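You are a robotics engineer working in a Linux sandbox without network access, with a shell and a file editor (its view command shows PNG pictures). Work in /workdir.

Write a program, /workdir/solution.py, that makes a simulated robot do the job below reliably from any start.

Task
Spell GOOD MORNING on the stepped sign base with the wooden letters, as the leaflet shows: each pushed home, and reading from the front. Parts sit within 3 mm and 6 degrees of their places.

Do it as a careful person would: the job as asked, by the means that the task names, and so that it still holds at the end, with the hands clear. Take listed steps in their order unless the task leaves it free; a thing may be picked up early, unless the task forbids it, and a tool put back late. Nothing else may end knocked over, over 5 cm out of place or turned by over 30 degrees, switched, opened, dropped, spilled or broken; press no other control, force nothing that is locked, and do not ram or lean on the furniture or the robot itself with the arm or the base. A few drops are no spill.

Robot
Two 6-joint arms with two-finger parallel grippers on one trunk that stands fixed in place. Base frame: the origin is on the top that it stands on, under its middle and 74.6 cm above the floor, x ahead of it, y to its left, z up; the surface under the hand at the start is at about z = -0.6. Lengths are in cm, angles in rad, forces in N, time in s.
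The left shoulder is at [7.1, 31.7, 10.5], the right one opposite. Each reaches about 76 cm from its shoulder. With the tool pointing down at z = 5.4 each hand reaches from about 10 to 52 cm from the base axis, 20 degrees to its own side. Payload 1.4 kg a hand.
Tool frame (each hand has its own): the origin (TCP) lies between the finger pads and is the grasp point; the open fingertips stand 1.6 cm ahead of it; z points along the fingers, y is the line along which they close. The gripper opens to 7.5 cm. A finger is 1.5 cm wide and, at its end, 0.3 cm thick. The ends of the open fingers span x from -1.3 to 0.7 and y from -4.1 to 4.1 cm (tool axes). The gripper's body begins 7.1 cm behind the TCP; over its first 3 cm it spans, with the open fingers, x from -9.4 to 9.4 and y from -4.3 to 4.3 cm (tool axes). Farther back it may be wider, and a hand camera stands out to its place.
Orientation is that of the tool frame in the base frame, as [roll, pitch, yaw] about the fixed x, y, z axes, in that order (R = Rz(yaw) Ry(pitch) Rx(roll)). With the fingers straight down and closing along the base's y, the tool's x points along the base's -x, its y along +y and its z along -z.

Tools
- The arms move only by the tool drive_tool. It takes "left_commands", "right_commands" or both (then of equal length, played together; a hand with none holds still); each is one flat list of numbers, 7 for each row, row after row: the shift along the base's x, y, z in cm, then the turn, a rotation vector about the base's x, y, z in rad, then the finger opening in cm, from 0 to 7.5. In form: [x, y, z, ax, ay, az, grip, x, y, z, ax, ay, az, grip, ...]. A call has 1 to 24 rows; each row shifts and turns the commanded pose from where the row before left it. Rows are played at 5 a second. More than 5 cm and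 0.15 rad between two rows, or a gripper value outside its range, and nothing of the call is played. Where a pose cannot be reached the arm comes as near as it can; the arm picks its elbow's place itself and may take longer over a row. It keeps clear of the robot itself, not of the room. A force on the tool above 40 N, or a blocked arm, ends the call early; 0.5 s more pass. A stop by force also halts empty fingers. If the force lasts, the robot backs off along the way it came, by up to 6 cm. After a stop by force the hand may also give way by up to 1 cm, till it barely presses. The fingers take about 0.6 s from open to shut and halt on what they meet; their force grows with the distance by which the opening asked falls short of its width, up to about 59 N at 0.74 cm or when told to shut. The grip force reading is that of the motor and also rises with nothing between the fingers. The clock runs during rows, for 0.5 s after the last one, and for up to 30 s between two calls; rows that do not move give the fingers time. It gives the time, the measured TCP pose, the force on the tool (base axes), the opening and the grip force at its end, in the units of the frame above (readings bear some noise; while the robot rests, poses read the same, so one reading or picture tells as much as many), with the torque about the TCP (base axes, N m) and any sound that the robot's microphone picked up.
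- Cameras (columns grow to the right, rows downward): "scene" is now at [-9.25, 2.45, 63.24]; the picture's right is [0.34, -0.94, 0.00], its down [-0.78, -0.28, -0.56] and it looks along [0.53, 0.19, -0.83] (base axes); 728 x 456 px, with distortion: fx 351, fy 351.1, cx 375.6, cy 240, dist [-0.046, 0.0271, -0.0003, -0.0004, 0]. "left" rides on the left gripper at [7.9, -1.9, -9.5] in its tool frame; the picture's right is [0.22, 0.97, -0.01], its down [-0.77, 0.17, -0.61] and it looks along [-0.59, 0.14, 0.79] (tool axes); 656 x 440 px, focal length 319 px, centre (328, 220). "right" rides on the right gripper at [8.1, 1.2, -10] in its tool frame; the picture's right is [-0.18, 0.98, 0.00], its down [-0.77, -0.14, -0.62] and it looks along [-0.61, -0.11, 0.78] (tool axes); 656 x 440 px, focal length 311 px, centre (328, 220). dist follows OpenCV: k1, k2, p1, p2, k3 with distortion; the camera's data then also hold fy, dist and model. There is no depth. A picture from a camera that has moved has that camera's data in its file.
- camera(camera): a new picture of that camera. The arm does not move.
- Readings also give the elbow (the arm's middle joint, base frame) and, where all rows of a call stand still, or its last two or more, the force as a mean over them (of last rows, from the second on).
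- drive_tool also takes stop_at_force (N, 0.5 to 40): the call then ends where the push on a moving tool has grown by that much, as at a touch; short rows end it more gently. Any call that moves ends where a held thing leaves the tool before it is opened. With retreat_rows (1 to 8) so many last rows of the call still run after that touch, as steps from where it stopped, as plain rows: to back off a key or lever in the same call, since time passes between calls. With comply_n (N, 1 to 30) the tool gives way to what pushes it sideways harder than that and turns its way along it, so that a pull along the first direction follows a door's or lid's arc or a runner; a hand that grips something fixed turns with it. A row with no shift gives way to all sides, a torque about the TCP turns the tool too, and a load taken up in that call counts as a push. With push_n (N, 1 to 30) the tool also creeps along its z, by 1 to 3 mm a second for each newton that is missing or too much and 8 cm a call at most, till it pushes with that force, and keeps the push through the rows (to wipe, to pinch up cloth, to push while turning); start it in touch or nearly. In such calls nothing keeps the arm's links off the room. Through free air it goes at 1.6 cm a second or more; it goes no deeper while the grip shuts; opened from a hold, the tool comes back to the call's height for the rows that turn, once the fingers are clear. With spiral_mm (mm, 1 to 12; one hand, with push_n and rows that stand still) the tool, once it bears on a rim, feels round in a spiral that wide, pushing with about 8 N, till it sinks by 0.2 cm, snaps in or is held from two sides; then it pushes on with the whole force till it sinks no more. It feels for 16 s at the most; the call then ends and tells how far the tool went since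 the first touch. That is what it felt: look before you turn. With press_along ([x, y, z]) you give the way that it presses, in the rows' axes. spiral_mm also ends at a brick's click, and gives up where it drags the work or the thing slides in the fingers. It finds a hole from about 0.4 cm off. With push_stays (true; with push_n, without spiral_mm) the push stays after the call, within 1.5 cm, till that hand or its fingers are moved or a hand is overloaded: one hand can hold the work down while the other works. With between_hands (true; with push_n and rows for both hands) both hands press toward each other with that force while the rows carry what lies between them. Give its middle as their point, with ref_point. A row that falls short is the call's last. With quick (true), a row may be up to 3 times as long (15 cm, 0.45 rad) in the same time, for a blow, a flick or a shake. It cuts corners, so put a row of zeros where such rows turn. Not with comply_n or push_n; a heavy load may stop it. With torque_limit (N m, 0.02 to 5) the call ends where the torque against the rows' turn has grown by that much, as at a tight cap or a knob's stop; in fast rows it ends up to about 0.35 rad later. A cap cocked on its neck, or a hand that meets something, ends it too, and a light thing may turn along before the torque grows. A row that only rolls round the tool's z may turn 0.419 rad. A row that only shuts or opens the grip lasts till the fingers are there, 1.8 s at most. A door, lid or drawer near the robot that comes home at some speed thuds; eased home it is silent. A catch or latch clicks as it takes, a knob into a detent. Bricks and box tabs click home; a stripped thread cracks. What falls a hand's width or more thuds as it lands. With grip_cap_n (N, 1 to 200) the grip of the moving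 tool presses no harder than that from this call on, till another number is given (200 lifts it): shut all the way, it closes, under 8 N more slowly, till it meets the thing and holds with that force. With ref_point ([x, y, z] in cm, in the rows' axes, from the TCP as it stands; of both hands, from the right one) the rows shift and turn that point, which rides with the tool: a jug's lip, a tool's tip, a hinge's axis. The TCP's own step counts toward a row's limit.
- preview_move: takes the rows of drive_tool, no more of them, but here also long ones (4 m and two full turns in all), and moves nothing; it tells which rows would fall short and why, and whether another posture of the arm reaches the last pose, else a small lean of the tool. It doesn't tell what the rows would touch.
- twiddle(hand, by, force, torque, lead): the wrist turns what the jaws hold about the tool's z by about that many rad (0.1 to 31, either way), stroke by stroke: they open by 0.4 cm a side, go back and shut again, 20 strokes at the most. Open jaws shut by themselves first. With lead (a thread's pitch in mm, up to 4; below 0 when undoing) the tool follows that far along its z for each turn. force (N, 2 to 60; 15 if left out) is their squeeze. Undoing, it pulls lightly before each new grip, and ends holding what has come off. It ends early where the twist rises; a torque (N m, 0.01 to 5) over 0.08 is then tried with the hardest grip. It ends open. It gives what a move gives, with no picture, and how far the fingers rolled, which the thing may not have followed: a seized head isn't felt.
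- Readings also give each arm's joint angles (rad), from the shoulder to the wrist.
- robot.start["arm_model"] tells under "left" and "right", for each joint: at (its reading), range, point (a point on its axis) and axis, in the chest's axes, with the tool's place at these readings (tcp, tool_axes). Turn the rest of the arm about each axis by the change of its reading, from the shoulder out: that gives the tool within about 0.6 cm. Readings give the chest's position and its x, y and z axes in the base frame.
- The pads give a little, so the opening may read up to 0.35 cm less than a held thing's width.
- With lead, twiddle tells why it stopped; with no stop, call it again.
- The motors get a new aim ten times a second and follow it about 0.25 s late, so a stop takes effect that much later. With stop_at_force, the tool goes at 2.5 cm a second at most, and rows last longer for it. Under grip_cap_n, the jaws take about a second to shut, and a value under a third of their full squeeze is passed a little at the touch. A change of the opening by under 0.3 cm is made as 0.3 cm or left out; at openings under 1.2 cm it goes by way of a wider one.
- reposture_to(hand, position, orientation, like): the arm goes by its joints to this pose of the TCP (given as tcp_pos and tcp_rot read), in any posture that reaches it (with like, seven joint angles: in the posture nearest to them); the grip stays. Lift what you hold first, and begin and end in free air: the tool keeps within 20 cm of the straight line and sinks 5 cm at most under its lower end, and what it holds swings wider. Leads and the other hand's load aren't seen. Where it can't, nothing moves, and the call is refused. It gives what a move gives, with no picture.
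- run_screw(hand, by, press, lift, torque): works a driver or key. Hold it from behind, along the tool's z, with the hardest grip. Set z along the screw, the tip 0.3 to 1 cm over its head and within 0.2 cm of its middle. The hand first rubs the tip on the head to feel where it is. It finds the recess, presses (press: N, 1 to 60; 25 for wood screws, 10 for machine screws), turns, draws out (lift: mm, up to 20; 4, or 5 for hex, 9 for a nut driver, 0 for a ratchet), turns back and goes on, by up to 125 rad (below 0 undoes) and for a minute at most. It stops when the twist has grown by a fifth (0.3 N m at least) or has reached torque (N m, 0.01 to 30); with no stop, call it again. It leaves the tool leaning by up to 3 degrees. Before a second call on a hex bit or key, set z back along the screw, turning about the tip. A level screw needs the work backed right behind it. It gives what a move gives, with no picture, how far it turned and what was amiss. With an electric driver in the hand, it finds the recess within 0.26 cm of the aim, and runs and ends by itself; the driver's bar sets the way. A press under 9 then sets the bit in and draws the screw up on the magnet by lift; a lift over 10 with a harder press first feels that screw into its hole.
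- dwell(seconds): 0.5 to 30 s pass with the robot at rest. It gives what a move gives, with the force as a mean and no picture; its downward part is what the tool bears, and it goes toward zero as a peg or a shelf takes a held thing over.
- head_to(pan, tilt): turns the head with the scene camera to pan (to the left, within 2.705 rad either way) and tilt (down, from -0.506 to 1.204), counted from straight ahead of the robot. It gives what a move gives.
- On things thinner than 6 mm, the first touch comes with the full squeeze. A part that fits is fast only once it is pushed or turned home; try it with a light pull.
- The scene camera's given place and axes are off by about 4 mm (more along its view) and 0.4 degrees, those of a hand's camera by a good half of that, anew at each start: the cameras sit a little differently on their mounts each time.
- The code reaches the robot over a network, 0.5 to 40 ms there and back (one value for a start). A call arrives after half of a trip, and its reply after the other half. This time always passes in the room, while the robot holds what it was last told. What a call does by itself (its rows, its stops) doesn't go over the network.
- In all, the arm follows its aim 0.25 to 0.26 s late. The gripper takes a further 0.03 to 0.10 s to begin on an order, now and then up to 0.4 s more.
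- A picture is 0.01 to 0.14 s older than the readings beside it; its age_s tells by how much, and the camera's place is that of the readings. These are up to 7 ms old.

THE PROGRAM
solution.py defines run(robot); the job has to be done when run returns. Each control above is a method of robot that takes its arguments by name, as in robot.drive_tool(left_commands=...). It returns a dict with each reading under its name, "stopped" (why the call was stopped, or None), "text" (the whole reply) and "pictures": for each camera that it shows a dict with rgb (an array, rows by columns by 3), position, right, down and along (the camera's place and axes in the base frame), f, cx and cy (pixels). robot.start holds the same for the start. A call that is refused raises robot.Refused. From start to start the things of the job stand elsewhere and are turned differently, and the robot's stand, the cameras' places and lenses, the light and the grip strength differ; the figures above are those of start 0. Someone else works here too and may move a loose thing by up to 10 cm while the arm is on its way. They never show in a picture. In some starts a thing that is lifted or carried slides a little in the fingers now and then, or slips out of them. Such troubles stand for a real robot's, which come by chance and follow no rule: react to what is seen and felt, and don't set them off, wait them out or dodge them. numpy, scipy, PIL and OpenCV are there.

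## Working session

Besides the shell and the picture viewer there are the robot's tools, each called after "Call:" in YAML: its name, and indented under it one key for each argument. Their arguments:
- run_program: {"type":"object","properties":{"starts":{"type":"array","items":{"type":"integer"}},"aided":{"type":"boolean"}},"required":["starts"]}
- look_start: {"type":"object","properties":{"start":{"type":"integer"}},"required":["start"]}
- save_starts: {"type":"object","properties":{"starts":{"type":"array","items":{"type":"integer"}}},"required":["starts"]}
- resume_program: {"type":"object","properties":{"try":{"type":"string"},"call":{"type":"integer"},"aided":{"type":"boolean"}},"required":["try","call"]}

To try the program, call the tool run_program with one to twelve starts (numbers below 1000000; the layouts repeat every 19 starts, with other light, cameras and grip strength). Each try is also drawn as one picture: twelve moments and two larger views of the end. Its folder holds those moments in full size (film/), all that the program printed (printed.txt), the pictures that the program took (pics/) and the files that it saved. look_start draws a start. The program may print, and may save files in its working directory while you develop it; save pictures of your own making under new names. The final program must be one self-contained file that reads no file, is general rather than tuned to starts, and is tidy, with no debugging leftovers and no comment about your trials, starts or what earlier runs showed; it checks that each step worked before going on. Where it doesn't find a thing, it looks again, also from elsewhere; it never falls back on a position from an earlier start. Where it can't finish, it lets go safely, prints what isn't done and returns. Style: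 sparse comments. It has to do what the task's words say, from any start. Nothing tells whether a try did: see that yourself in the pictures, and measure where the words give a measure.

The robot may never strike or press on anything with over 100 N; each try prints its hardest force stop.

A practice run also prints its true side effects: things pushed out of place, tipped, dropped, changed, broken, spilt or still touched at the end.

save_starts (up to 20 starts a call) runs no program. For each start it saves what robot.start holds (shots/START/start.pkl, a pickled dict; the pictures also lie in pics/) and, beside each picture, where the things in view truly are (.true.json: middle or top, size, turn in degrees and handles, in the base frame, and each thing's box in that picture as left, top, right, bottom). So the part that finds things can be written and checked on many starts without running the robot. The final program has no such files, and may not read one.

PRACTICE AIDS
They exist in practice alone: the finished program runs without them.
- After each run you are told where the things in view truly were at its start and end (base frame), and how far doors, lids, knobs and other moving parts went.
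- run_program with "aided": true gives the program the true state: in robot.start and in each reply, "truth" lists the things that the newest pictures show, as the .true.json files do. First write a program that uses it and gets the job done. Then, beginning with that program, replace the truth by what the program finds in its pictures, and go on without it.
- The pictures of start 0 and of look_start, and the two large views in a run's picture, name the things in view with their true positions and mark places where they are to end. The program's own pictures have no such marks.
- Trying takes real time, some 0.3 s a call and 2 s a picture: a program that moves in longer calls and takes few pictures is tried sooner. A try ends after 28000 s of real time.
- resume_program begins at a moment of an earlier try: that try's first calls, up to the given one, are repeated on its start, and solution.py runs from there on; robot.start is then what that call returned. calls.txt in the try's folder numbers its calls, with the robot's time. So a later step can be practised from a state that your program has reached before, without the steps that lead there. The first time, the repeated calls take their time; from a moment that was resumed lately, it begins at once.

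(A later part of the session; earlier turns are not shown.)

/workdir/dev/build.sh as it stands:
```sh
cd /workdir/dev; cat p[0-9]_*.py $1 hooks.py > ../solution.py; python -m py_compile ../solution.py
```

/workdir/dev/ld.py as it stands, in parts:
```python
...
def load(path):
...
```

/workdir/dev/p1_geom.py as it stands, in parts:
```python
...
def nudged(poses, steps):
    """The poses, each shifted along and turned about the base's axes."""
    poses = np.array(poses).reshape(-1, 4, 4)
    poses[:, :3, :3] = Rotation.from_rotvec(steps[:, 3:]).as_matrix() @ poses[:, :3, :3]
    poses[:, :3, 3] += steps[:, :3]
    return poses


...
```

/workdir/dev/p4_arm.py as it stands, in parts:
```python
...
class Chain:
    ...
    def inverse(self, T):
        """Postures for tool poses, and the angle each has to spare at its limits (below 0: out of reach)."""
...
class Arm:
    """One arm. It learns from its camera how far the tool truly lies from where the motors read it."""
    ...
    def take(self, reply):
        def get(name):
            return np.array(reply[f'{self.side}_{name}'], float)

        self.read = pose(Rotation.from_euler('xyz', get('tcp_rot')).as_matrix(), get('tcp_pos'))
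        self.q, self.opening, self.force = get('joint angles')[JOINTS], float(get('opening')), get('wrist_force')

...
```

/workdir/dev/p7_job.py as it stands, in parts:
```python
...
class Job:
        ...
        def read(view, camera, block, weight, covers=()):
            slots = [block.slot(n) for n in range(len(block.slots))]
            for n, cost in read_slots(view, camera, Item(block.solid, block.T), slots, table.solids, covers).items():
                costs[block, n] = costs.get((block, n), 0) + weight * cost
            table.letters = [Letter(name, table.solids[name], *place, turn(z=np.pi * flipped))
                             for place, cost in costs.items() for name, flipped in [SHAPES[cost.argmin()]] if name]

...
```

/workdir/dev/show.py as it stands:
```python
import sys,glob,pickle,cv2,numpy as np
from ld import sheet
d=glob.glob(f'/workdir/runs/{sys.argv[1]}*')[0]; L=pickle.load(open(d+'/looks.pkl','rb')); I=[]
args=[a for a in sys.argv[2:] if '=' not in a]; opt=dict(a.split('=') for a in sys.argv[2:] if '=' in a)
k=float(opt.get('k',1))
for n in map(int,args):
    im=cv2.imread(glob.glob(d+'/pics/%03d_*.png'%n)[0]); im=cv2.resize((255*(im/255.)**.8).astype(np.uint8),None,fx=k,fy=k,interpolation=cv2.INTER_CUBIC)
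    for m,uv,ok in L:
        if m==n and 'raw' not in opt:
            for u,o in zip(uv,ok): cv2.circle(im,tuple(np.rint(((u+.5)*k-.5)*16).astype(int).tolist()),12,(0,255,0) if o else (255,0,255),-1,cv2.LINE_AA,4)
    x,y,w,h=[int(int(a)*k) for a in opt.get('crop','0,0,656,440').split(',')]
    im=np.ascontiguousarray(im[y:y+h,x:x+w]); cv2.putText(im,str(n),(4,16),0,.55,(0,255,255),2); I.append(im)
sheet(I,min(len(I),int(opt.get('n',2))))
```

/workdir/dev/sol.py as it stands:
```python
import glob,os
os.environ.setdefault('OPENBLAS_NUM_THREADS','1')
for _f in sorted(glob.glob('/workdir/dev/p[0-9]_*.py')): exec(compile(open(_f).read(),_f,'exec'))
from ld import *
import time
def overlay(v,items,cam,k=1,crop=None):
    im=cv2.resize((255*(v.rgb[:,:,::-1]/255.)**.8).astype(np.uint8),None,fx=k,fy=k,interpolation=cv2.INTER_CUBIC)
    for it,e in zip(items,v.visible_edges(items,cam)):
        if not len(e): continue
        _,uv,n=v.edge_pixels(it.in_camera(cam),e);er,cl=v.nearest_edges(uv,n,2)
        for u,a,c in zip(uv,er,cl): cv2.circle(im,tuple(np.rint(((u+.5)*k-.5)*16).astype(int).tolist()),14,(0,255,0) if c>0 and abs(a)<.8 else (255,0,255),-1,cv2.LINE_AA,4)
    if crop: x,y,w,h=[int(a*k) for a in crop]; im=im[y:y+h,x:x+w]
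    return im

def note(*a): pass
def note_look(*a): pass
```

```bash
cd /workdir; cut -c1-200 runs/007_start0/notes.txt | head -90; grep -i -n "sound\|click" runs/007_start0/calls.txt | head
```

```text
[7] path margin 7.718
[10]   look r m 0.75 n 1267 surprise [-0.018 -0.021  0.14  -0.037 -0.003  0.025]
[10] read NDGVr.GI. [0.04 0.2  0.1  0.49 0.16 0.93 0.   0.06 0.99]
[10] path margin 7.719
[12] path margin 8.124
[14]   look l m 0.80 n 1422 surprise [-0.043 -1.504  0.549  0.046 -0.001  0.009]
[14] read GAnME.O.O [0.21 0.4  0.31 0.24 0.16 0.92 0.05 0.22 0.  ]
[14] carry G left (1, np.float64(-0.1499999999999999)) [0, 0] 3.338
[14] path margin 1.106
[16]   look l m 0.75 n 788 surprise [-0.372  0.094 -0.044 -0.01   0.012  0.008]
[18]   look l m 0.75 n 795 surprise [-0.02  -0.141 -0.108 -0.     0.001  0.002]
[18] pick off [-0.041 -0.175 -0.304  0.005  0.002  0.001]
[20]   look l m 0.76 n 822 surprise [ 0.03   0.027  0.048  0.003  0.003 -0.001]
[20] pick off [ 0.084 -0.01   0.033 -0.001  0.002  0.002]
[21] closed 1.300
[22]   look l m 0.76 n 650 surprise [ 0.007  0.009 -0.001 -0.    -0.003  0.002] held 0.27 132 [ 0.02   0.116  0.006  0.002 -0.003  0.001]
[22] hold [-0.012  0.076  0.1    0.006 -0.002 -0.137] in slot [ 0.054  0.072  0.015  0.006 -0.002 -0.139]
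[24] path margin 0.263
[26]   look l m 0.89 n 223 surprise [-0.357 -0.616  0.172 -0.006 -0.014  0.011] held 0.33 134 [ 0.009  0.094 -0.001  0.003  0.     0.001]
[28]   look l m 0.83 n 204 surprise [-0.048 -0.136 -0.152  0.003  0.005 -0.002] held 0.31 133 [ 0.021  0.027  0.021  0.002 -0.001  0.001]
[28] hover off [-0.026  0.109  0.936  0.007 -0.004  0.002]
[31]   look l m 0.82 n 201 surprise [ 0.083  0.029 -0.085  0.005  0.003  0.002] held 0.34 133 [0.016 0.01  0.021 0.002 0.001 0.001]
[31] hover off [ 0.107  0.024  0.629  0.004 -0.001 -0.002]
[37]   look l m 0.81 n 199 surprise [-0.014 -0.066  0.069 -0.004  0.001 -0.001] held 0.36 134 [0.009 0.004 0.027 0.002 0.003 0.001]
[37] hover off [ 0.009  0.113  0.446 -0.002  0.003  0.004]
[43]   look l m 0.82 n 201 surprise [-0.081  0.037  0.14  -0.005 -0.004 -0.002] held 0.35 134 [0.015 0.005 0.024 0.001 0.003 0.002]
[43] hover off [-0.002 -0.015  0.536  0.002  0.004 -0.   ]
[45] down None lag [-0.044  0.004 -0.118] [-0.077 -0.203  1.771 -0.002  0.007 -0.001] [ 1.6 -0.3 -0.1] [2.24, -0.69, 0.98]
[48]   look l m 0.83 n 197 surprise [ 0.045  0.022 -0.109  0.003  0.003  0.   ] held 0.35 133 [0.011 0.008 0.024 0.001 0.002 0.002]
[48] down None lag [-0.014  0.024 -0.028] [-0.014 -0.167  1.738  0.002  0.007  0.002] [ 2.  -0.3  1.1] [1.57, -0.39, 0.57]
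[50] down None lag [-0.004  0.044 -0.008] [-0.027 -0.157  1.507  0.003  0.005  0.002] [2.2 0.1 2.1] [2.03, -0.33, 0.72]
[53]   look l m 0.83 n 194 surprise [-0.006  0.012 -0.038  0.002 -0.    -0.001] held 0.37 134 [0.01  0.012 0.035 0.002 0.004 0.002]
[53] down None lag [0.006 0.024 0.202] [ 0.002 -0.134  1.54   0.007  0.01   0.004] [ 2.1 -0.1  2.4] [1.72, -0.71, 2.84]
[55] down None lag [-0.014  0.024  0.442] [ 0.007 -0.134  1.525  0.012  0.009  0.003] [ 1.5 -1.   4.2] [1.54, -0.51, 3.86]
[58]   look l m 0.82 n 194 surprise [-0.018  0.012 -0.012 -0.001 -0.001 -0.   ] held 0.37 134 [0.014 0.002 0.035 0.001 0.003 0.002]
[58] down None lag [-0.004  0.014  0.682] [ 0.015 -0.137  1.564  0.013  0.012  0.005] [ 1.9 -0.8  6.5] [1.77, -0.33, 5.6]
[60] down None lag [-0.034 -0.036  0.932] [ 0.073 -0.137  1.56   0.02   0.01   0.004] [ 1.7 -0.9  6.6] [0.94, -0.13, 6.53]
[63]   look l m 0.81 n 194 surprise [-0.013  0.016  0.035 -0.003 -0.002  0.002] held 0.38 134 [0.016 0.01  0.027 0.001 0.002 0.002]
[63] down None lag [-0.014 -0.006  1.172] [ 0.034 -0.133  1.542  0.02   0.015  0.005] [ 2.3 -0.7  8. ] [2.4, -0.31, 9.13]
[65] down None lag [-0.024 -0.006  1.412] [ 0.042 -0.135  1.531  0.022  0.013  0.003] [1.3 0.2 9.9] [1.8, -0.47, 9.3]
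[68]   look l m 0.81 n 194 surprise [ 0.08  -0.     0.08   0.    -0.008  0.003] held 0.40 134 [ 0.012 -0.003  0.015  0.     0.001  0.002]
[68] down None lag [-0.104  0.054  1.642] [ 0.043 -0.182  1.426  0.03   0.02   0.002] [ 0.1 -0.9  9.5] [0.06, -0.02, 10.36]
[70] down None lag [-0.094  0.034  1.872] [ 0.062 -0.171  1.404  0.03   0.02   0.002] [ 0.4  0.  10.2] [0.06, -0.11, 11.48]
[73]   look l m 0.83 n 194 surprise [-0.055  0.003 -0.002  0.     0.    -0.001] held 0.40 133 [-0.001 -0.004  0.001 -0.     0.001  0.002]
[73] down None lag [-0.114  0.014  2.122] [ 0.033 -0.184  1.412  0.035  0.02   0.005] [-1.1 -0.8 11.9] [-0.02, -0.06, 12.4]
[75] down None lag [-0.124  0.054  2.362] [-0.    -0.177  1.398  0.04   0.018  0.005] [ 0.9  0.  14.6] [0.15, -0.35, 14.33]
[78]   look l m 0.73 n 194 surprise [-0.025  0.011  0.404 -0.017 -0.002  0.002] held 0.43 132 [ 0.002 -0.002  0.007 -0.     0.001  0.003]
[78] down None lag [-0.134  0.054  2.602] [-0.079 -0.239  0.988  0.03   0.019  0.006] [-0.6 -0.4 14.6] [-0.65, -0.35, 14.45]
[80]   look l m 0.46 n 368 surprise [ 0.044  0.06  -0.05   0.007 -0.    -0.   ]
[80] seat [0. 0. 0. 0. 0. 0.]
[81] carry O left (1, np.float64(1.1102230246251565e-16)) [1, 1] 3.302
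[81] path margin 0.293
[83]   look l m 0.79 n 512 surprise [ 0.152 -0.131  0.13   0.001  0.006  0.003]
[85]   look l m 0.83 n 478 surprise [ 0.039  0.008 -0.051  0.005 -0.002  0.001]
[85] pick off [-0.052 -0.068 -0.281  0.005 -0.01   0.003]
[87]   look l m 0.82 n 484 surprise [-0.023 -0.062 -0.092 -0.    -0.005  0.006]
[87] pick off [ 0.029 -0.045  0.022  0.     0.003  0.004]
[88] closed 1.280
[89]   look l m 0.85 n 381 surprise [ 0.034 -0.009  0.1   -0.002  0.008 -0.004] held 0.74 80 [-0.055 -0.003  0.096 -0.002  0.002 -0.   ]
[89] hold [-0.108  0.012  0.18   0.012  0.002 -0.024] in slot [ 0.01   0.051  0.008  0.009 -0.009 -0.025]
[91] path margin 0.129
[94]   look l m 0.83 n 380 surprise [ 0.234  0.107  0.037 -0.008 -0.     0.005] held 0.77 80 [-0.02   0.006  0.007 -0.002  0.001  0.003]
[96]   look l m 0.80 n 298 surprise [ 0.034  0.025 -0.027  0.001  0.002  0.001] held 0.74 79 [ 0.01  -0.019  0.008 -0.003 -0.002  0.002]
[96] hover off [ 0.079  0.003  1.051 -0.001 -0.006  0.   ]
[102]   look l m 0.80 n 293 surprise [-0.148 -0.017  0.005  0.001  0.003  0.004] held 0.78 77 [ 0.005  0.004  0.007 -0.     0.     0.002]
[102] hover off [-0.026  0.009  0.411  0.002 -0.002  0.002]
[104] down None lag [ 0.006 -0.024  0.095] [-0.081  0.045  1.613  0.003 -0.004  0.   ] [ 0.9 -1.9 -0.5] [1.22, -0.72, 0.62]
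[107]   look l m 0.80 n 301 surprise [ 0.087 -0.     0.013  0.001 -0.003 -0.002] held 0.79 77 [-0.003 -0.002  0.001  0.     0.002  0.001]
[107] down None lag [-0.044  0.016  0.045] [ 0.034  0.109  1.308  0.006 -0.001  0.004] [ 0.7 -0.9  0. ] [1.44, -0.89, 0.29]
[109] down None lag [ 0.016 -0.034  0.215] [-0.016  0.037  1.223  0.004  0.     0.004] [ 0.5 -1.3  0.3] [0.93, -0.72, 0.41]
[112]   look l m 0.82 n 300 surprise [ 0.055  0.016 -0.006 -0.     0.001 -0.002] held 0.74 77 [ 0.009  0.001  0.004 -0.    -0.001  0.001]
[112] down None lag [ 0.016 -0.074  0.215] [0.006 0.011 0.986 0.002 0.    0.004] [ 1.9 -0.7  0.4] [0.86, -0.68, 0.47]
[114] down None lag [ 0.026 -0.054  0.245] [0.028 0.005 0.766 0.003 0.    0.006] [ 0.6  0.  -0.3] [0.88, -0.04, 0.55]
[117]   look l m 0.81 n 299 surprise [ 0.024 -0.002 -0.047 -0.002  0.     0.002] held 0.74 76 [ 0.019  0.002  0.007  0.001 -0.004  0.001]
[117] down None lag [ 0.026 -0.084  0.235] [ 0.043 -0.001  0.562  0.001 -0.004  0.006] [ 0.  -0.3  0.5] [0.55, -0.32, 0.39]
[119] down None lag [ 0.006 -0.004  0.145] [ 0.129  0.023  0.224  0.001 -0.006  0.006] [ 1.6 -0.6  0.8] [0.96, -0.87, 0.69]
[122]   look l m 0.78 n 312 surprise [-0.056 -0.037 -0.022 -0.003  0.    -0.   ] held 0.72 65 [0.    0.017 0.006 0.001 0.001 0.001]
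[122] down None lag [0.016 0.006 0.255] [ 0.075  0.055  0.114 -0.001 -0.004  0.008] [ 2.2 -1.5  0.8] [1.28, -1.17, 1.51]
[124] down None lag [ 0.006 -0.064  0.495] [ 0.007  0.06   0.105 -0.001 -0.004  0.008] [ 1.9 -1.7  2.9] [2.14, -1.21, 3.76]
[127]   look l m 0.79 n 325 surprise [ 0.05  -0.009 -0.025 -0.    -0.     0.   ] held 0.74 64 [-0.004  0.006  0.01   0.001  0.003  0.002]
[127] down None lag [-0.004 -0.014  0.755] [ 0.088  0.06   0.142 -0.007  0.003  0.009] [ 1.5 -0.4  4.3] [1.87, -1.56, 4.41]
[129] down None lag [ 0.006 -0.014  0.995] [ 0.097  0.051  0.131 -0.007  0.001  0.009] [ 3.9 -2.1  5.9] [2.77, -2.27, 5.9]
[132]   look l m 0.79 n 324 surprise [ 0.004  0.028  0.011  0.002 -0.     0.001] held 0.77 64 [-0.002 -0.004  0.006 -0.     0.001  0.001]
[132] down None lag [-0.004 -0.014  1.235] [ 0.098  0.036  0.117 -0.005  0.003  0.01 ] [ 3.9 -2.   6.2] [3.63, -2.84, 7.17]
[134] down None lag [-0.014 -0.004  1.465] [ 0.111  0.032  0.095 -0.009  0.001  0.009] [ 3.7 -2.7  7.6] [3.68, -2.91, 7.99]
[137]   look l m 0.78 n 328 surprise [-0.022 -0.018 -0.052  0.    -0.001  0.   ] held 0.74 64 [ 0.005  0.     0.007 -0.001  0.     0.001]
[137] down None lag [-0.024  0.056  1.705] [ 0.122  0.026  0.134 -0.02   0.009  0.01 ] [ 0.9 -1.6  8.9] [0.73, -1.4, 7.8]
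[139]   look l m 0.74 n 483 surprise [-0.017  0.009  0.096 -0.002  0.     0.001]
[139] seat [-0.03  -0.037  0.02   0.    -0.002 -3.134]
```

View /workdir/runs/007_start0/film.png

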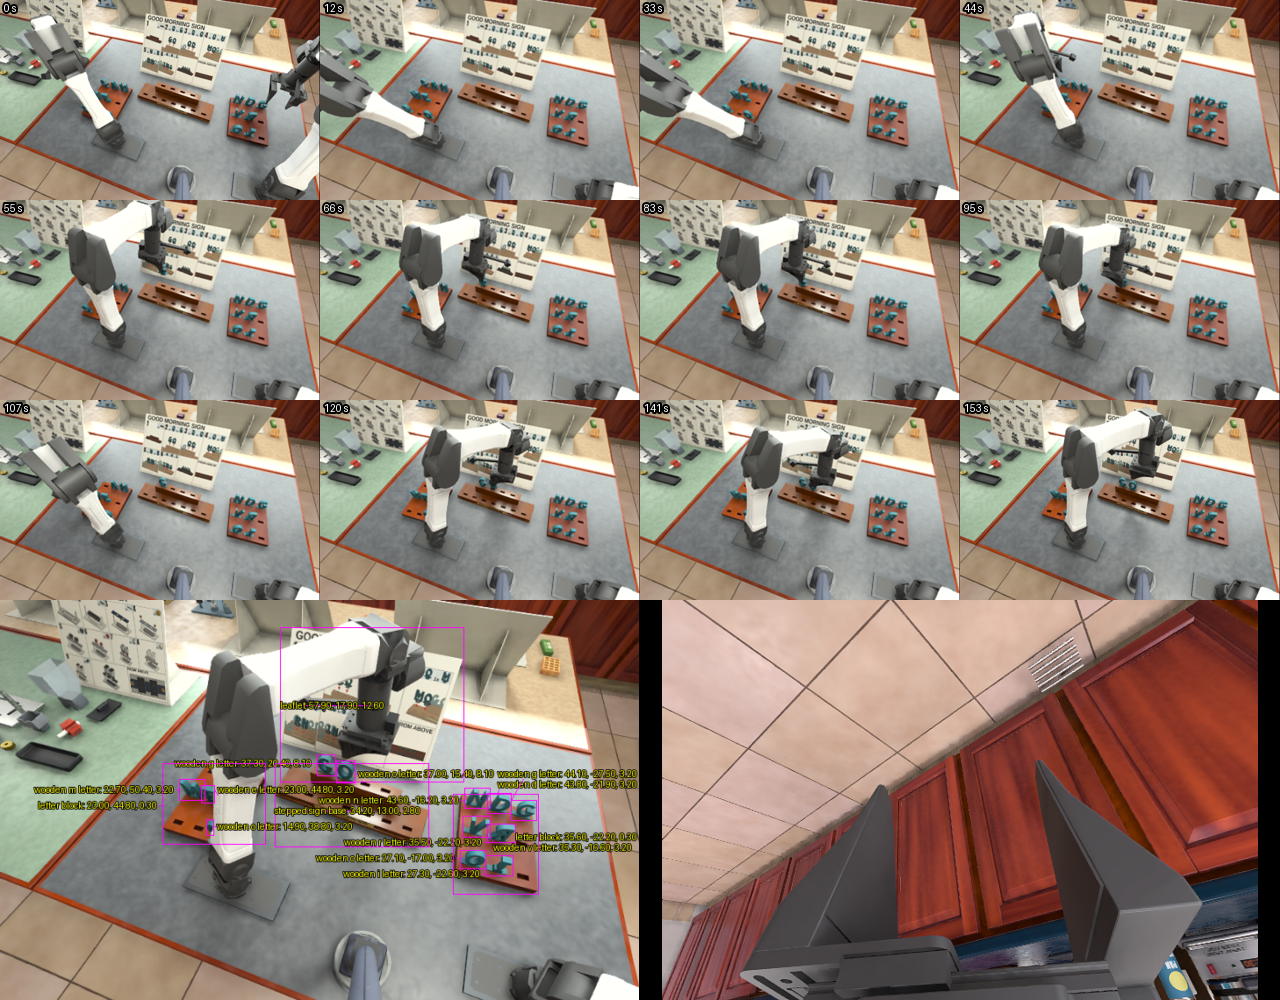

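```bash
cd /workdir/dev && python - <<'E'
import pickle
L=pickle.load(open('/workdir/runs/007_start0/log.pkl','rb'))
ks=set()
for l in L:
    if l['kind']=='move':
        ks|=set(l['o'])
        if 'sound' in l['o']['text'].lower() or 'click' in l['o']['text'].lower() or 'hear' in l['o']['text'].lower(): print(l['n'],l['o']['text'][-300:])
print(ks)
print([l['o']['text'] for l in L if l.get('n')==135][0])
E
python show.py 007 10 14 43 78 102 139
```

```text
{'right_mean force', 'right_tcp_pos', 'truth', 'right_tcp_rot', 'left_moment', 'right_wrist_force', 'left_joint angles', 'chest axes', 'left_elbow', 'right_grasp_force', 'right_opening', 'left_wrist_force', 'right_joint angles', 'time', 'head pan, tilt', 'left_opening', 'left_mean force', "right joints allow a turn about the tool's z of", 'right_elbow', 'left_tcp_rot', 'right_moment', 'left_tcp_pos', 'chest position', 'stopped', "left joints allow a turn about the tool's z of", 'text', 'left_grasp_force'}
time: 148.3
left_tcp_pos: [36.95, 15.04, 10.27]
left_tcp_rot: [3.074, 0.01, 1.569]
left_wrist_force: [-0.1, -1.9, 8.4]
left_moment: [0.09, 0.15, 0.05]
left_opening: 1.28
left_grasp_force: 59.1
left_joint angles: [0.572, 0.3, 0.0, 1.569, 1.211, 1.599, -1.0]
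left_elbow: [14.19, 24.7, 35.72]
right_tcp_pos: [-10.42, -65.77, 20.33]
right_tcp_rot: [3.14, 0.297, 1.143]
right_wrist_force: [1.0, 0.3, -1.0]
right_moment: [-0.03, 0.04, -0.01]
right_opening: 7.51
right_grasp_force: 0.0
right_joint angles: [-2.002, 0.454, 0.0, 0.935, 1.457, 1.567, -0.003]
right_elbow: [0.31, -42.29, 34.21]
left joints allow a turn about the tool's z of: [1.047, -3.142]
chest position: [0.02, 0.0, 10.49]
chest axes: [[1.0, 0.0, 0.0001], [0.0, 1.0, 0.0], [-0.0001, 0.0, 1.0]]
head pan, tilt: [0.349, 0.977]Traceback (most recent call last):
  File "/workdir/dev/show.py", line 7, in <module>
    im=cv2.imread(glob.glob(d+'/pics/%03d_*.png'%n)[0]); im=cv2.resize((255*(im/255.)**.8).astype(np.uint8),None,fx=k,fy=k,interpolation=cv2.INTER_CUBIC)
                  ~~~~~~~~~~~~~~~~~~~~~~~~~~~~~~~~~^^^
IndexError: list index out of range
```

View /workdir/tmp/a.png

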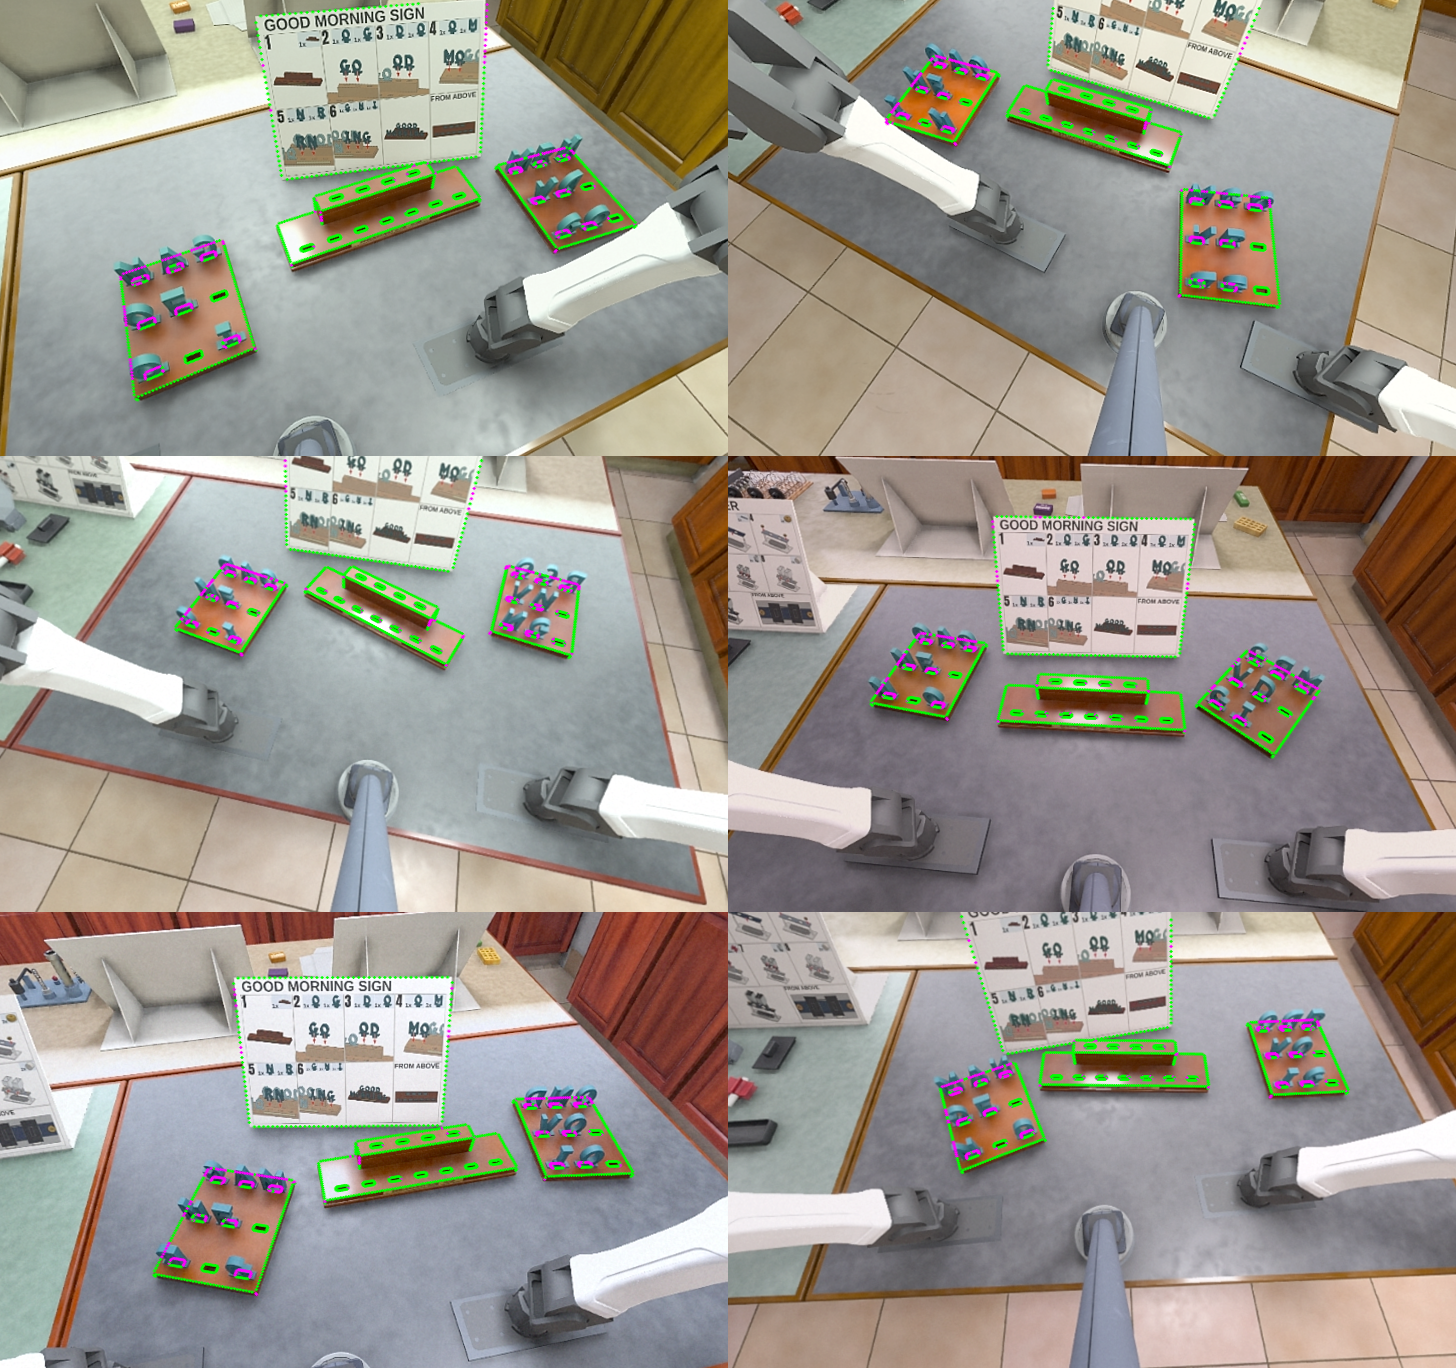

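```bash
cd /workdir; ls runs/007_start0/pics/*.png | xargs -n1 basename | tr '\n' ' '; ls runs/007_start0; du -sh runs/007_start0; df -h . | tail -1; head -20 runs/007_start0/calls.txt | cut -c1-120
```

```text
000_left.png 000_right.png 000_scene.png 004_left.png 008_right.png 009_scene.png 013_right.png 019_left.png 022_left.png 024_left.png 026_left.png 028_left.png 034_left.png 036_left.png 039_left.png 046_left.png 053_left.png 058_left.png 064_left.png 070_left.png 075_left.png 081_left.png 087_left.png 092_left.png 095_left.png 099_left.png 101_left.png 103_left.png 105_left.png 112_left.png 114_left.png 121_left.png 126_left.png 132_left.png 138_left.png 143_left.png 149_left.png 154_left.png 160_left.png 162_left.png calls.txt
film
film.png
log.pkl
looks.pkl
notes.txt
pics
printed.txt
solution.py
26M	runs/007_start0
/dev/vda        252G  1.9G   80G   3% /
1 5.4 s drive_tool
2 6.1 s drive_tool
3 6.1 s camera
4 11.6 s drive_tool
5 13.1 s drive_tool
6 13.1 s camera
7 13.2 s camera
8 26.3 s drive_tool
9 27.4 s drive_tool
10 27.4 s camera
11 33.3 s drive_tool
12 34.5 s drive_tool
13 39.0 s drive_tool
14 39.0 s camera
15 44.5 s drive_tool
16 44.5 s camera
17 46.3 s drive_tool
18 46.3 s camera
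19 47.2 s drive_tool
20 47.2 s camera
```

```bash
cd /workdir/dev && sed -i "s#^from ld import sheet#from ld import sheet,load#; s#cv2.imread(glob.glob(d+'/pics/%03d_\*.png'%n)\[0\])#cv2.imread(F[n])#; s#^k=float(opt.get('k',1))#k=float(opt.get('k',1)); import os; F=dict(zip([l['tag'] for l in pickle.load(open(d+'/log.pkl','rb')) if l['kind']=='pic'],[f for f in sorted(glob.glob(d+'/pics/*.png'),key=lambda f:int(os.path.basename(f).split('_')[0])) if not os.path.basename(f).startswith('000')]))#" show.py && python show.py 007 10 14 43 78 102 139
```

```text
(no output)
```

View /workdir/tmp/a.png

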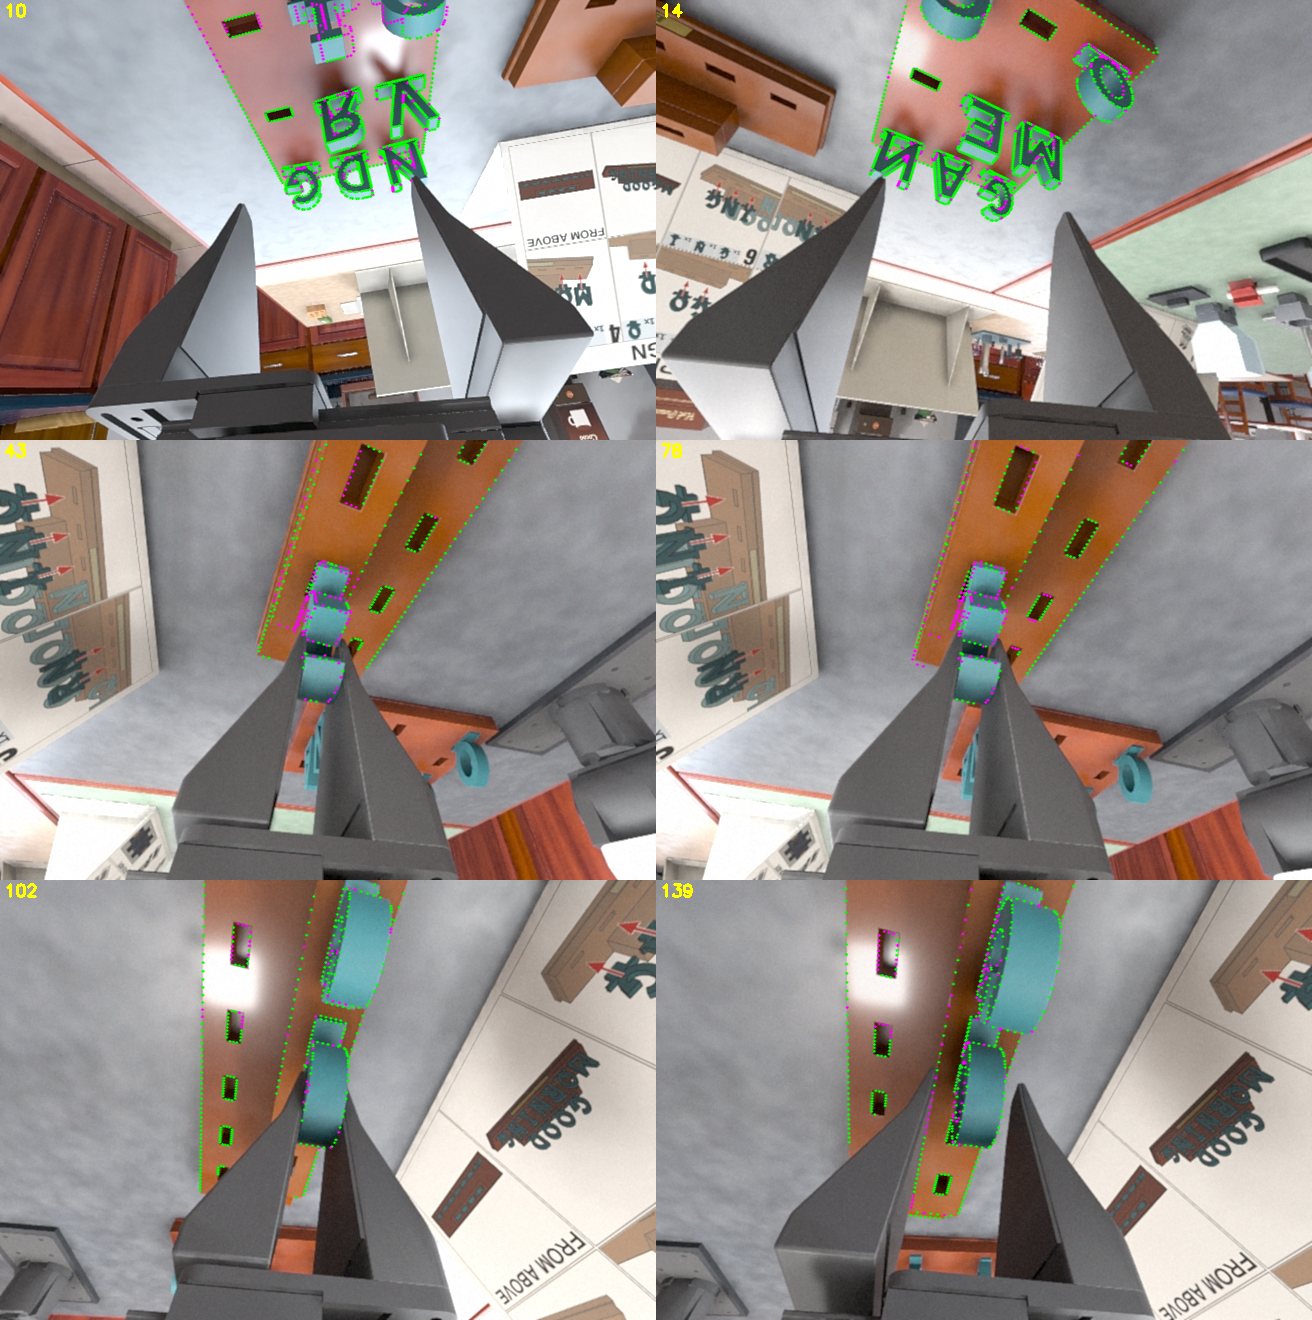

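```bash
cd /workdir/dev && cat > x1.py <<'E'
def run(robot):
    def rep(t,o): print(t,o['left_tcp_pos'],o['left_wrist_force'],o.get('left_mean force'),o['stopped'],[l for l in o['text'].split('\n') if ':' not in l or 'ound' in l])
    def tr():
        o=robot.camera(camera='scene'); print([(t['name'][7:9],t.get('centre'),t.get('tilt')) for t in o['truth'] if 'sign' in t['name'] or t.get('centre',[0,0,0])[2]>7])
    rep('s',robot.start); tr()
    for i in range(9):
        o=robot.drive_tool(left_commands=[0,0,-.3,0,0,0,0]*2+[0]*21); rep('d',o)
        if o['stopped'] or o['left_wrist_force'][2]>32: break
    tr()
    o=robot.drive_tool(left_commands=[0,0,.3,0,0,0,0]*(2*i+2+4)); rep('u',o)
    for i in range(8):
        o=robot.drive_tool(left_commands=[0,0,.2,0,0,0,0]*2+[0]*21); rep('u',o)
    tr()
E
cp x1.py ../solution.py
```

```text
(no output)
```

Call:
resume_program:
  try: "007_start0"
  call: 137
  aided: true

```text
start 0: the program ran to its end; ended at 180 s after 21 calls; force stops 0; side effects: greeting o11 is still touched; picture: runs/008_start0/film.png
truly, at the start (base frame, cm): wooden n letter middle [31.4, 39.5, 3.2], turned 92.0 degrees; wooden o letter middle [14.9, 38.8, 3.2], turned -85.0 degrees; wooden r letter middle [35.5, -22.2, 3.2], turned 99.0 degrees; wooden g letter middle [31.0, 50.7, 3.2], turned -95.0 degrees; wooden m letter middle [22.7, 50.4, 3.2], turned 92.0 degrees; wooden i letter middle [27.3, -22.6, 3.2], turned -87.0 degrees; wooden o letter middle [27.1, -17.0, 3.2], turned 93.0 degrees; wooden d letter middle [43.8, -21.9, 3.2], turned -87.0 degrees; wooden o letter middle [14.5, 50.1, 3.2], turned -89.0 degrees; wooden n letter middle [43.6, -16.2, 3.2], turned -85.0 degrees; wooden g letter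 middle [44.1, -27.5, 3.2], turned -94.0 degrees; letter block middle [35.6, -22.2, 0.3], turned -87.0 degrees; wooden v letter middle [35.3, -16.6, 3.2], turned -87.0 degrees; wooden e letter middle [23.0, 44.8, 3.2], turned -88.0 degrees; letter block middle [23.0, 44.8, 0.3], turned -88.0 degrees; wooden a letter middle [31.2, 45.1, 3.2], turned -88.0 degrees
truly, at the end (base frame, cm): wooden o letter middle [14.9, 38.8, 3.2], turned -85.0 degrees; wooden r letter middle [35.5, -22.2, 3.2], turned 99.0 degrees; wooden g letter middle [37.3, 20.4, 8.1], turned -93.0 degrees; wooden m letter middle [22.7, 50.4, 3.2], turned 92.0 degrees; wooden i letter middle [27.3, -22.6, 3.2], turned -87.0 degrees; wooden o letter middle [27.1, -17.0, 3.2], turned 93.0 degrees; wooden d letter middle [43.8, -21.9, 3.2], turned -87.0 degrees; wooden o letter middle [37.1, 15.3, 11.1], turned 88.0 degrees; wooden n letter middle [43.6, -16.2, 3.2], turned -85.0 degrees; wooden g letter middle [44.1, -27.5, 3.2], turned -94.0 degrees; stepped sign base middle [34.2, 13.0, 2.8], turned -93.0 degrees; leaflet middle [57.9, 17.9, 12.6], turned -91.0 degrees; wooden v letter middle [35.3, -16.6, 3.2], turned -87.0 degrees; wooden e letter middle [23.0, 44.8, 3.2], turned -88.0 degrees; letter block middle [23.0, 44.8, 0.3], turned -88.0 degrees; letter block middle [35.6, -22.2, 0.3], turned -87.0 degrees
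s [36.93, 15.04, 10.3] [1.1, -2.2, 7.8] None None ['taken']
[('g ', [37.3, 20.4, 8.1], 0), ('o ', [37.0, 15.4, 8.1], 2), (' s', [34.2, 13.0, 2.8], 0), ('', [57.9, 17.9, 12.6], 0)]
d [36.89, 15.05, 10.25] [-0.7, -1.0, 8.7] [-0.6, -2.53, 10.4] None []
d [36.91, 15.01, 10.14] [0.0, -1.9, 14.7] [0.07, -2.45, 15.62] None []
d [36.9, 15.01, 10.11] [-0.4, -3.2, 17.4] [0.68, -3.55, 17.72] None []
d [36.87, 14.99, 10.09] [0.4, -2.6, 19.5] [0.2, -3.04, 21.29] None []
d [36.84, 14.99, 10.06] [-0.6, -3.6, 22.7] [-0.62, -2.76, 23.6] None []
d [36.75, 15.03, 9.93] [-1.9, -2.4, 25.6] [-2.19, -2.13, 26.09] None []
d [36.7, 15.06, 9.85] [-2.5, -1.2, 26.8] [-3.09, -1.3, 28.01] None []
d [36.64, 15.05, 9.55] [-2.7, -1.5, 28.7] [-2.94, -2.21, 29.85] None []
d [36.63, 15.06, 9.48] [-2.9, -2.5, 31.6] [-2.85, -2.04, 32.61] None []
[('g ', [37.3, 20.4, 8.1], 0), ('o ', [36.9, 15.4, 8.1], 4), (' s', [34.2, 13.0, 2.8], 0), ('', [57.9, 17.9, 12.6], 0)]
u [37.01, 14.98, 10.65] [-4.7, 1.5, 0.3] None None []
u [37.04, 14.96, 10.6] [-3.0, 1.2, -1.1] [-3.29, 1.28, -1.67] None []
u [37.04, 14.96, 10.93] [-1.4, 0.8, 0.1] [-2.12, 0.83, -1.04] None []
u [37.04, 14.96, 11.17] [-2.2, 0.4, -0.7] [-1.11, 0.33, -0.99] None []
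u [37.02, 14.96, 11.61] [-0.6, 0.3, -0.2] [-2.13, 1.41, -1.62] None []
u [37.04, 14.97, 12.13] [-2.8, 0.2, -1.0] [-3.03, 1.36, -2.01] None []
u [37.06, 14.94, 12.42] [-0.5, 0.6, -0.1] [-1.02, 0.7, -0.9] None []
u [37.04, 14.98, 12.85] [-1.7, 0.4, -1.5] [-3.22, 1.98, -2.33] None []
u [37.09, 14.93, 13.25] [-1.0, 0.7, -1.0] [-2.41, 1.44, -1.52] None []
[('g ', [37.3, 20.4, 8.1], 0), ('o ', [37.1, 15.3, 11.1], 1), (' s', [34.2, 13.0, 2.8], 0), ('', [57.9, 17.9, 12.6], 0)]
```

```bash
cd /workdir/dev
cat > t9.py <<'E'
from sol import *
np.set_printoptions(precision=0,suppress=True,linewidth=200)
L=pickle.load(open('/workdir/runs/007_start0/log.pkl','rb'))
class R: start=L[0]['o']
a=Arm(R,'left'); cmd=a.read.copy(); q0=None
for l in L[1:]:
    if l['kind']!='move' or 'left_commands' not in l['kw']: continue
    for r in np.reshape(l['kw']['left_commands'],(-1,7)): cmd=nudged(cmd,r[None,:6])[0]
    a.take(l['o']); qc=a.chain.inverse(cmd)[0][0]; qr=a.chain.inverse(a.read)[0][0]
    if q0 is not None and (27<=l['n']<=52 or 93<l['n']<120): print(l['n'],'dcmd',1000*(qc-q0[0]),'dread',1000*(qr-q0[1]),'lag',1000*(qc-qr))
    q0=qc,qr
print(a.chain.range.T*100)
E
python t9.py
```

```text
27 dcmd [ 12.  83. 125. -68. -12.  21.] dread [ 17.  77. 120. -62.  -8.  28.] lag [-1.  5. -3.  0. -2. -1.]
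29 dcmd [ 2.  4.  9. -6.  2.  1.] dread [-1.  4.  7. -6. -1. -1.] lag [ 2.  5. -2. -0. -0.  0.]
30 dcmd [ 3.  1.  3. -1.  2.  1.] dread [ 4.  4. -1.  2.  3.  1.] lag [ 2.  3.  2. -4. -1.  1.]
32 dcmd [-3.  3.  1. -0. -0. -1.] dread [ 1. -1.  2. -3.  1. -2.] lag [-2.  6.  1. -1. -2.  1.]
33 dcmd [-4.  3. -0.  2. -1.  0.] dread [-5.  1.  5. -1. -2. -2.] lag [-1.  9. -4.  3. -1.  4.]
34 dcmd [-0.  3. -4.  3.  1.  2.] dread [-1.  8. -5.  5.  1.  5.] lag [-0.  3. -3.  1. -2.  0.]
35 dcmd [ 1. -4.  0. -1. -1. -2.] dread [ 0.  1. -6.  3.  2. -2.] lag [ 0. -2.  3. -3. -4. -0.]
36 dcmd [ 0. -5.  5. -3. -2. -1.] dread [ 3. -1.  1. -1. -0.  2.] lag [-2. -5.  6. -5. -6. -3.]
38 dcmd [-1. -6.  6. -2. -2. -5.] dread [-3. -2.  7. -6. -4. -5.] lag [-1. -9.  5. -2. -3. -3.]
39 dcmd [ 1. -4. -0.  2.  2. -0.] dread [ 1. -3.  2. -1.  1.  0.] lag [ -1. -10.   2.   2.  -3.  -3.]
40 dcmd [ 0. -2. -2.  3.  1. -1.] dread [-2.  0. -1.  2. -1. -3.] lag [  1. -12.   1.   3.  -1.  -1.]
41 dcmd [ 2. -2. -1.  2.  1.  1.] dread [ 2. -2. -0.  3. -0.  2.] lag [  1. -12.  -0.   2.  -0.  -2.]
42 dcmd [ 0. -0. -1. -0.  1.  0.] dread [ 3. -4. -3. -2.  1. -2.] lag [-1. -8.  1.  4.  0.  0.]
44 dcmd [  0.  -0.  10. -10.   0.   0.] dread [-0. -0.  5. -1.  1.  0.] lag [-1. -8.  7. -5. -1.  0.]
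46 dcmd [  0.   0.  10. -10.   0.   0.] dread [-1. -2. 11. -9.  0. -1.] lag [ 0. -5.  5. -6. -1.  1.]
49 dcmd [  0.   0.  10. -10.   0.   0.] dread [ 2. -1. 10. -8. -0.  1.] lag [-2. -4.  5. -7. -1. -0.]
51 dcmd [  0.   0.  10. -10.   0.   0.] dread [-2.  1.  1. -3.  0. -1.] lag [  0.  -5.  14. -14.  -1.   1.]
95 dcmd [   5.   77.  137. -101.   -4.    7.] dread [  8.  79. 131. -93.   1.   7.] lag [ -1.  -1.  14. -15.  -1.   0.]
97 dcmd [ -1.  -2.  19. -19.  -4.  -1.] dread [  1.   0.  11. -16.   1.   1.] lag [ -3.  -3.  22. -19.  -6.  -2.]
98 dcmd [-2. -2. 10. -7. -5. -2.] dread [ -6.  -0.  15. -11. -11.  -5.] lag [  1.  -4.  17. -14.   1.   1.]
99 dcmd [ 3. -2. -2.  2.  4.  2.] dread [ 5. -1.  1. -0.  7.  5.] lag [ -2.  -5.  14. -12.  -2.  -2.]
100 dcmd [-2. -1. -2.  2. -1. -2.] dread [-1. -1.  1. -1. -2. -1.] lag [-2. -5. 11. -9. -2. -3.]
101 dcmd [-1. -0. -3.  3.  0. -1.] dread [-4.  0. -1.  1. -1. -0.] lag [ 1. -5.  8. -7. -1. -4.]
103 dcmd [  0.  -0.  10. -10.   0.   0.] dread [ 3.  1.  7. -6.  1.  1.] lag [ -1.  -7.  11. -10.  -2.  -5.]
105 dcmd [  0.  -0.  10. -10.   0.   0.] dread [ 0.  0. 11. -9.  1.  0.] lag [ -1.  -7.  10. -11.  -3.  -5.]
108 dcmd [  0.   0.  10. -10.   0.   0.] dread [-0.  0.  3. -6. -1. -0.] lag [ -1.  -7.  17. -16.  -2.  -5.]
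110 dcmd [  0.   0.  10. -10.   0.   0.] dread [  1.  -2.  12. -13.  -1.  -1.] lag [ -2.  -5.  15. -12.  -1.  -4.]
113 dcmd [  0.   0.  10. -10.   0.   0.] dread [-1.  1.  7. -8. -0.  1.] lag [ -1.  -6.  17. -15.  -1.  -5.]
115 dcmd [  0.   0.   9. -10.   0.   0.] dread [ -0.   1.   9. -10.  -0.  -0.] lag [ -1.  -6.  17. -14.  -1.  -5.]
118 dcmd [  0.   0.   9. -10.   0.   0.] dread [ -0.  -1.  15. -12.   2.  -0.] lag [ -1.  -5.  12. -12.  -3.  -4.]
[[-258. -154.    3. -154.    3. -206.]
 [ 302.  206.  305.  154.  311.  206.]]
```

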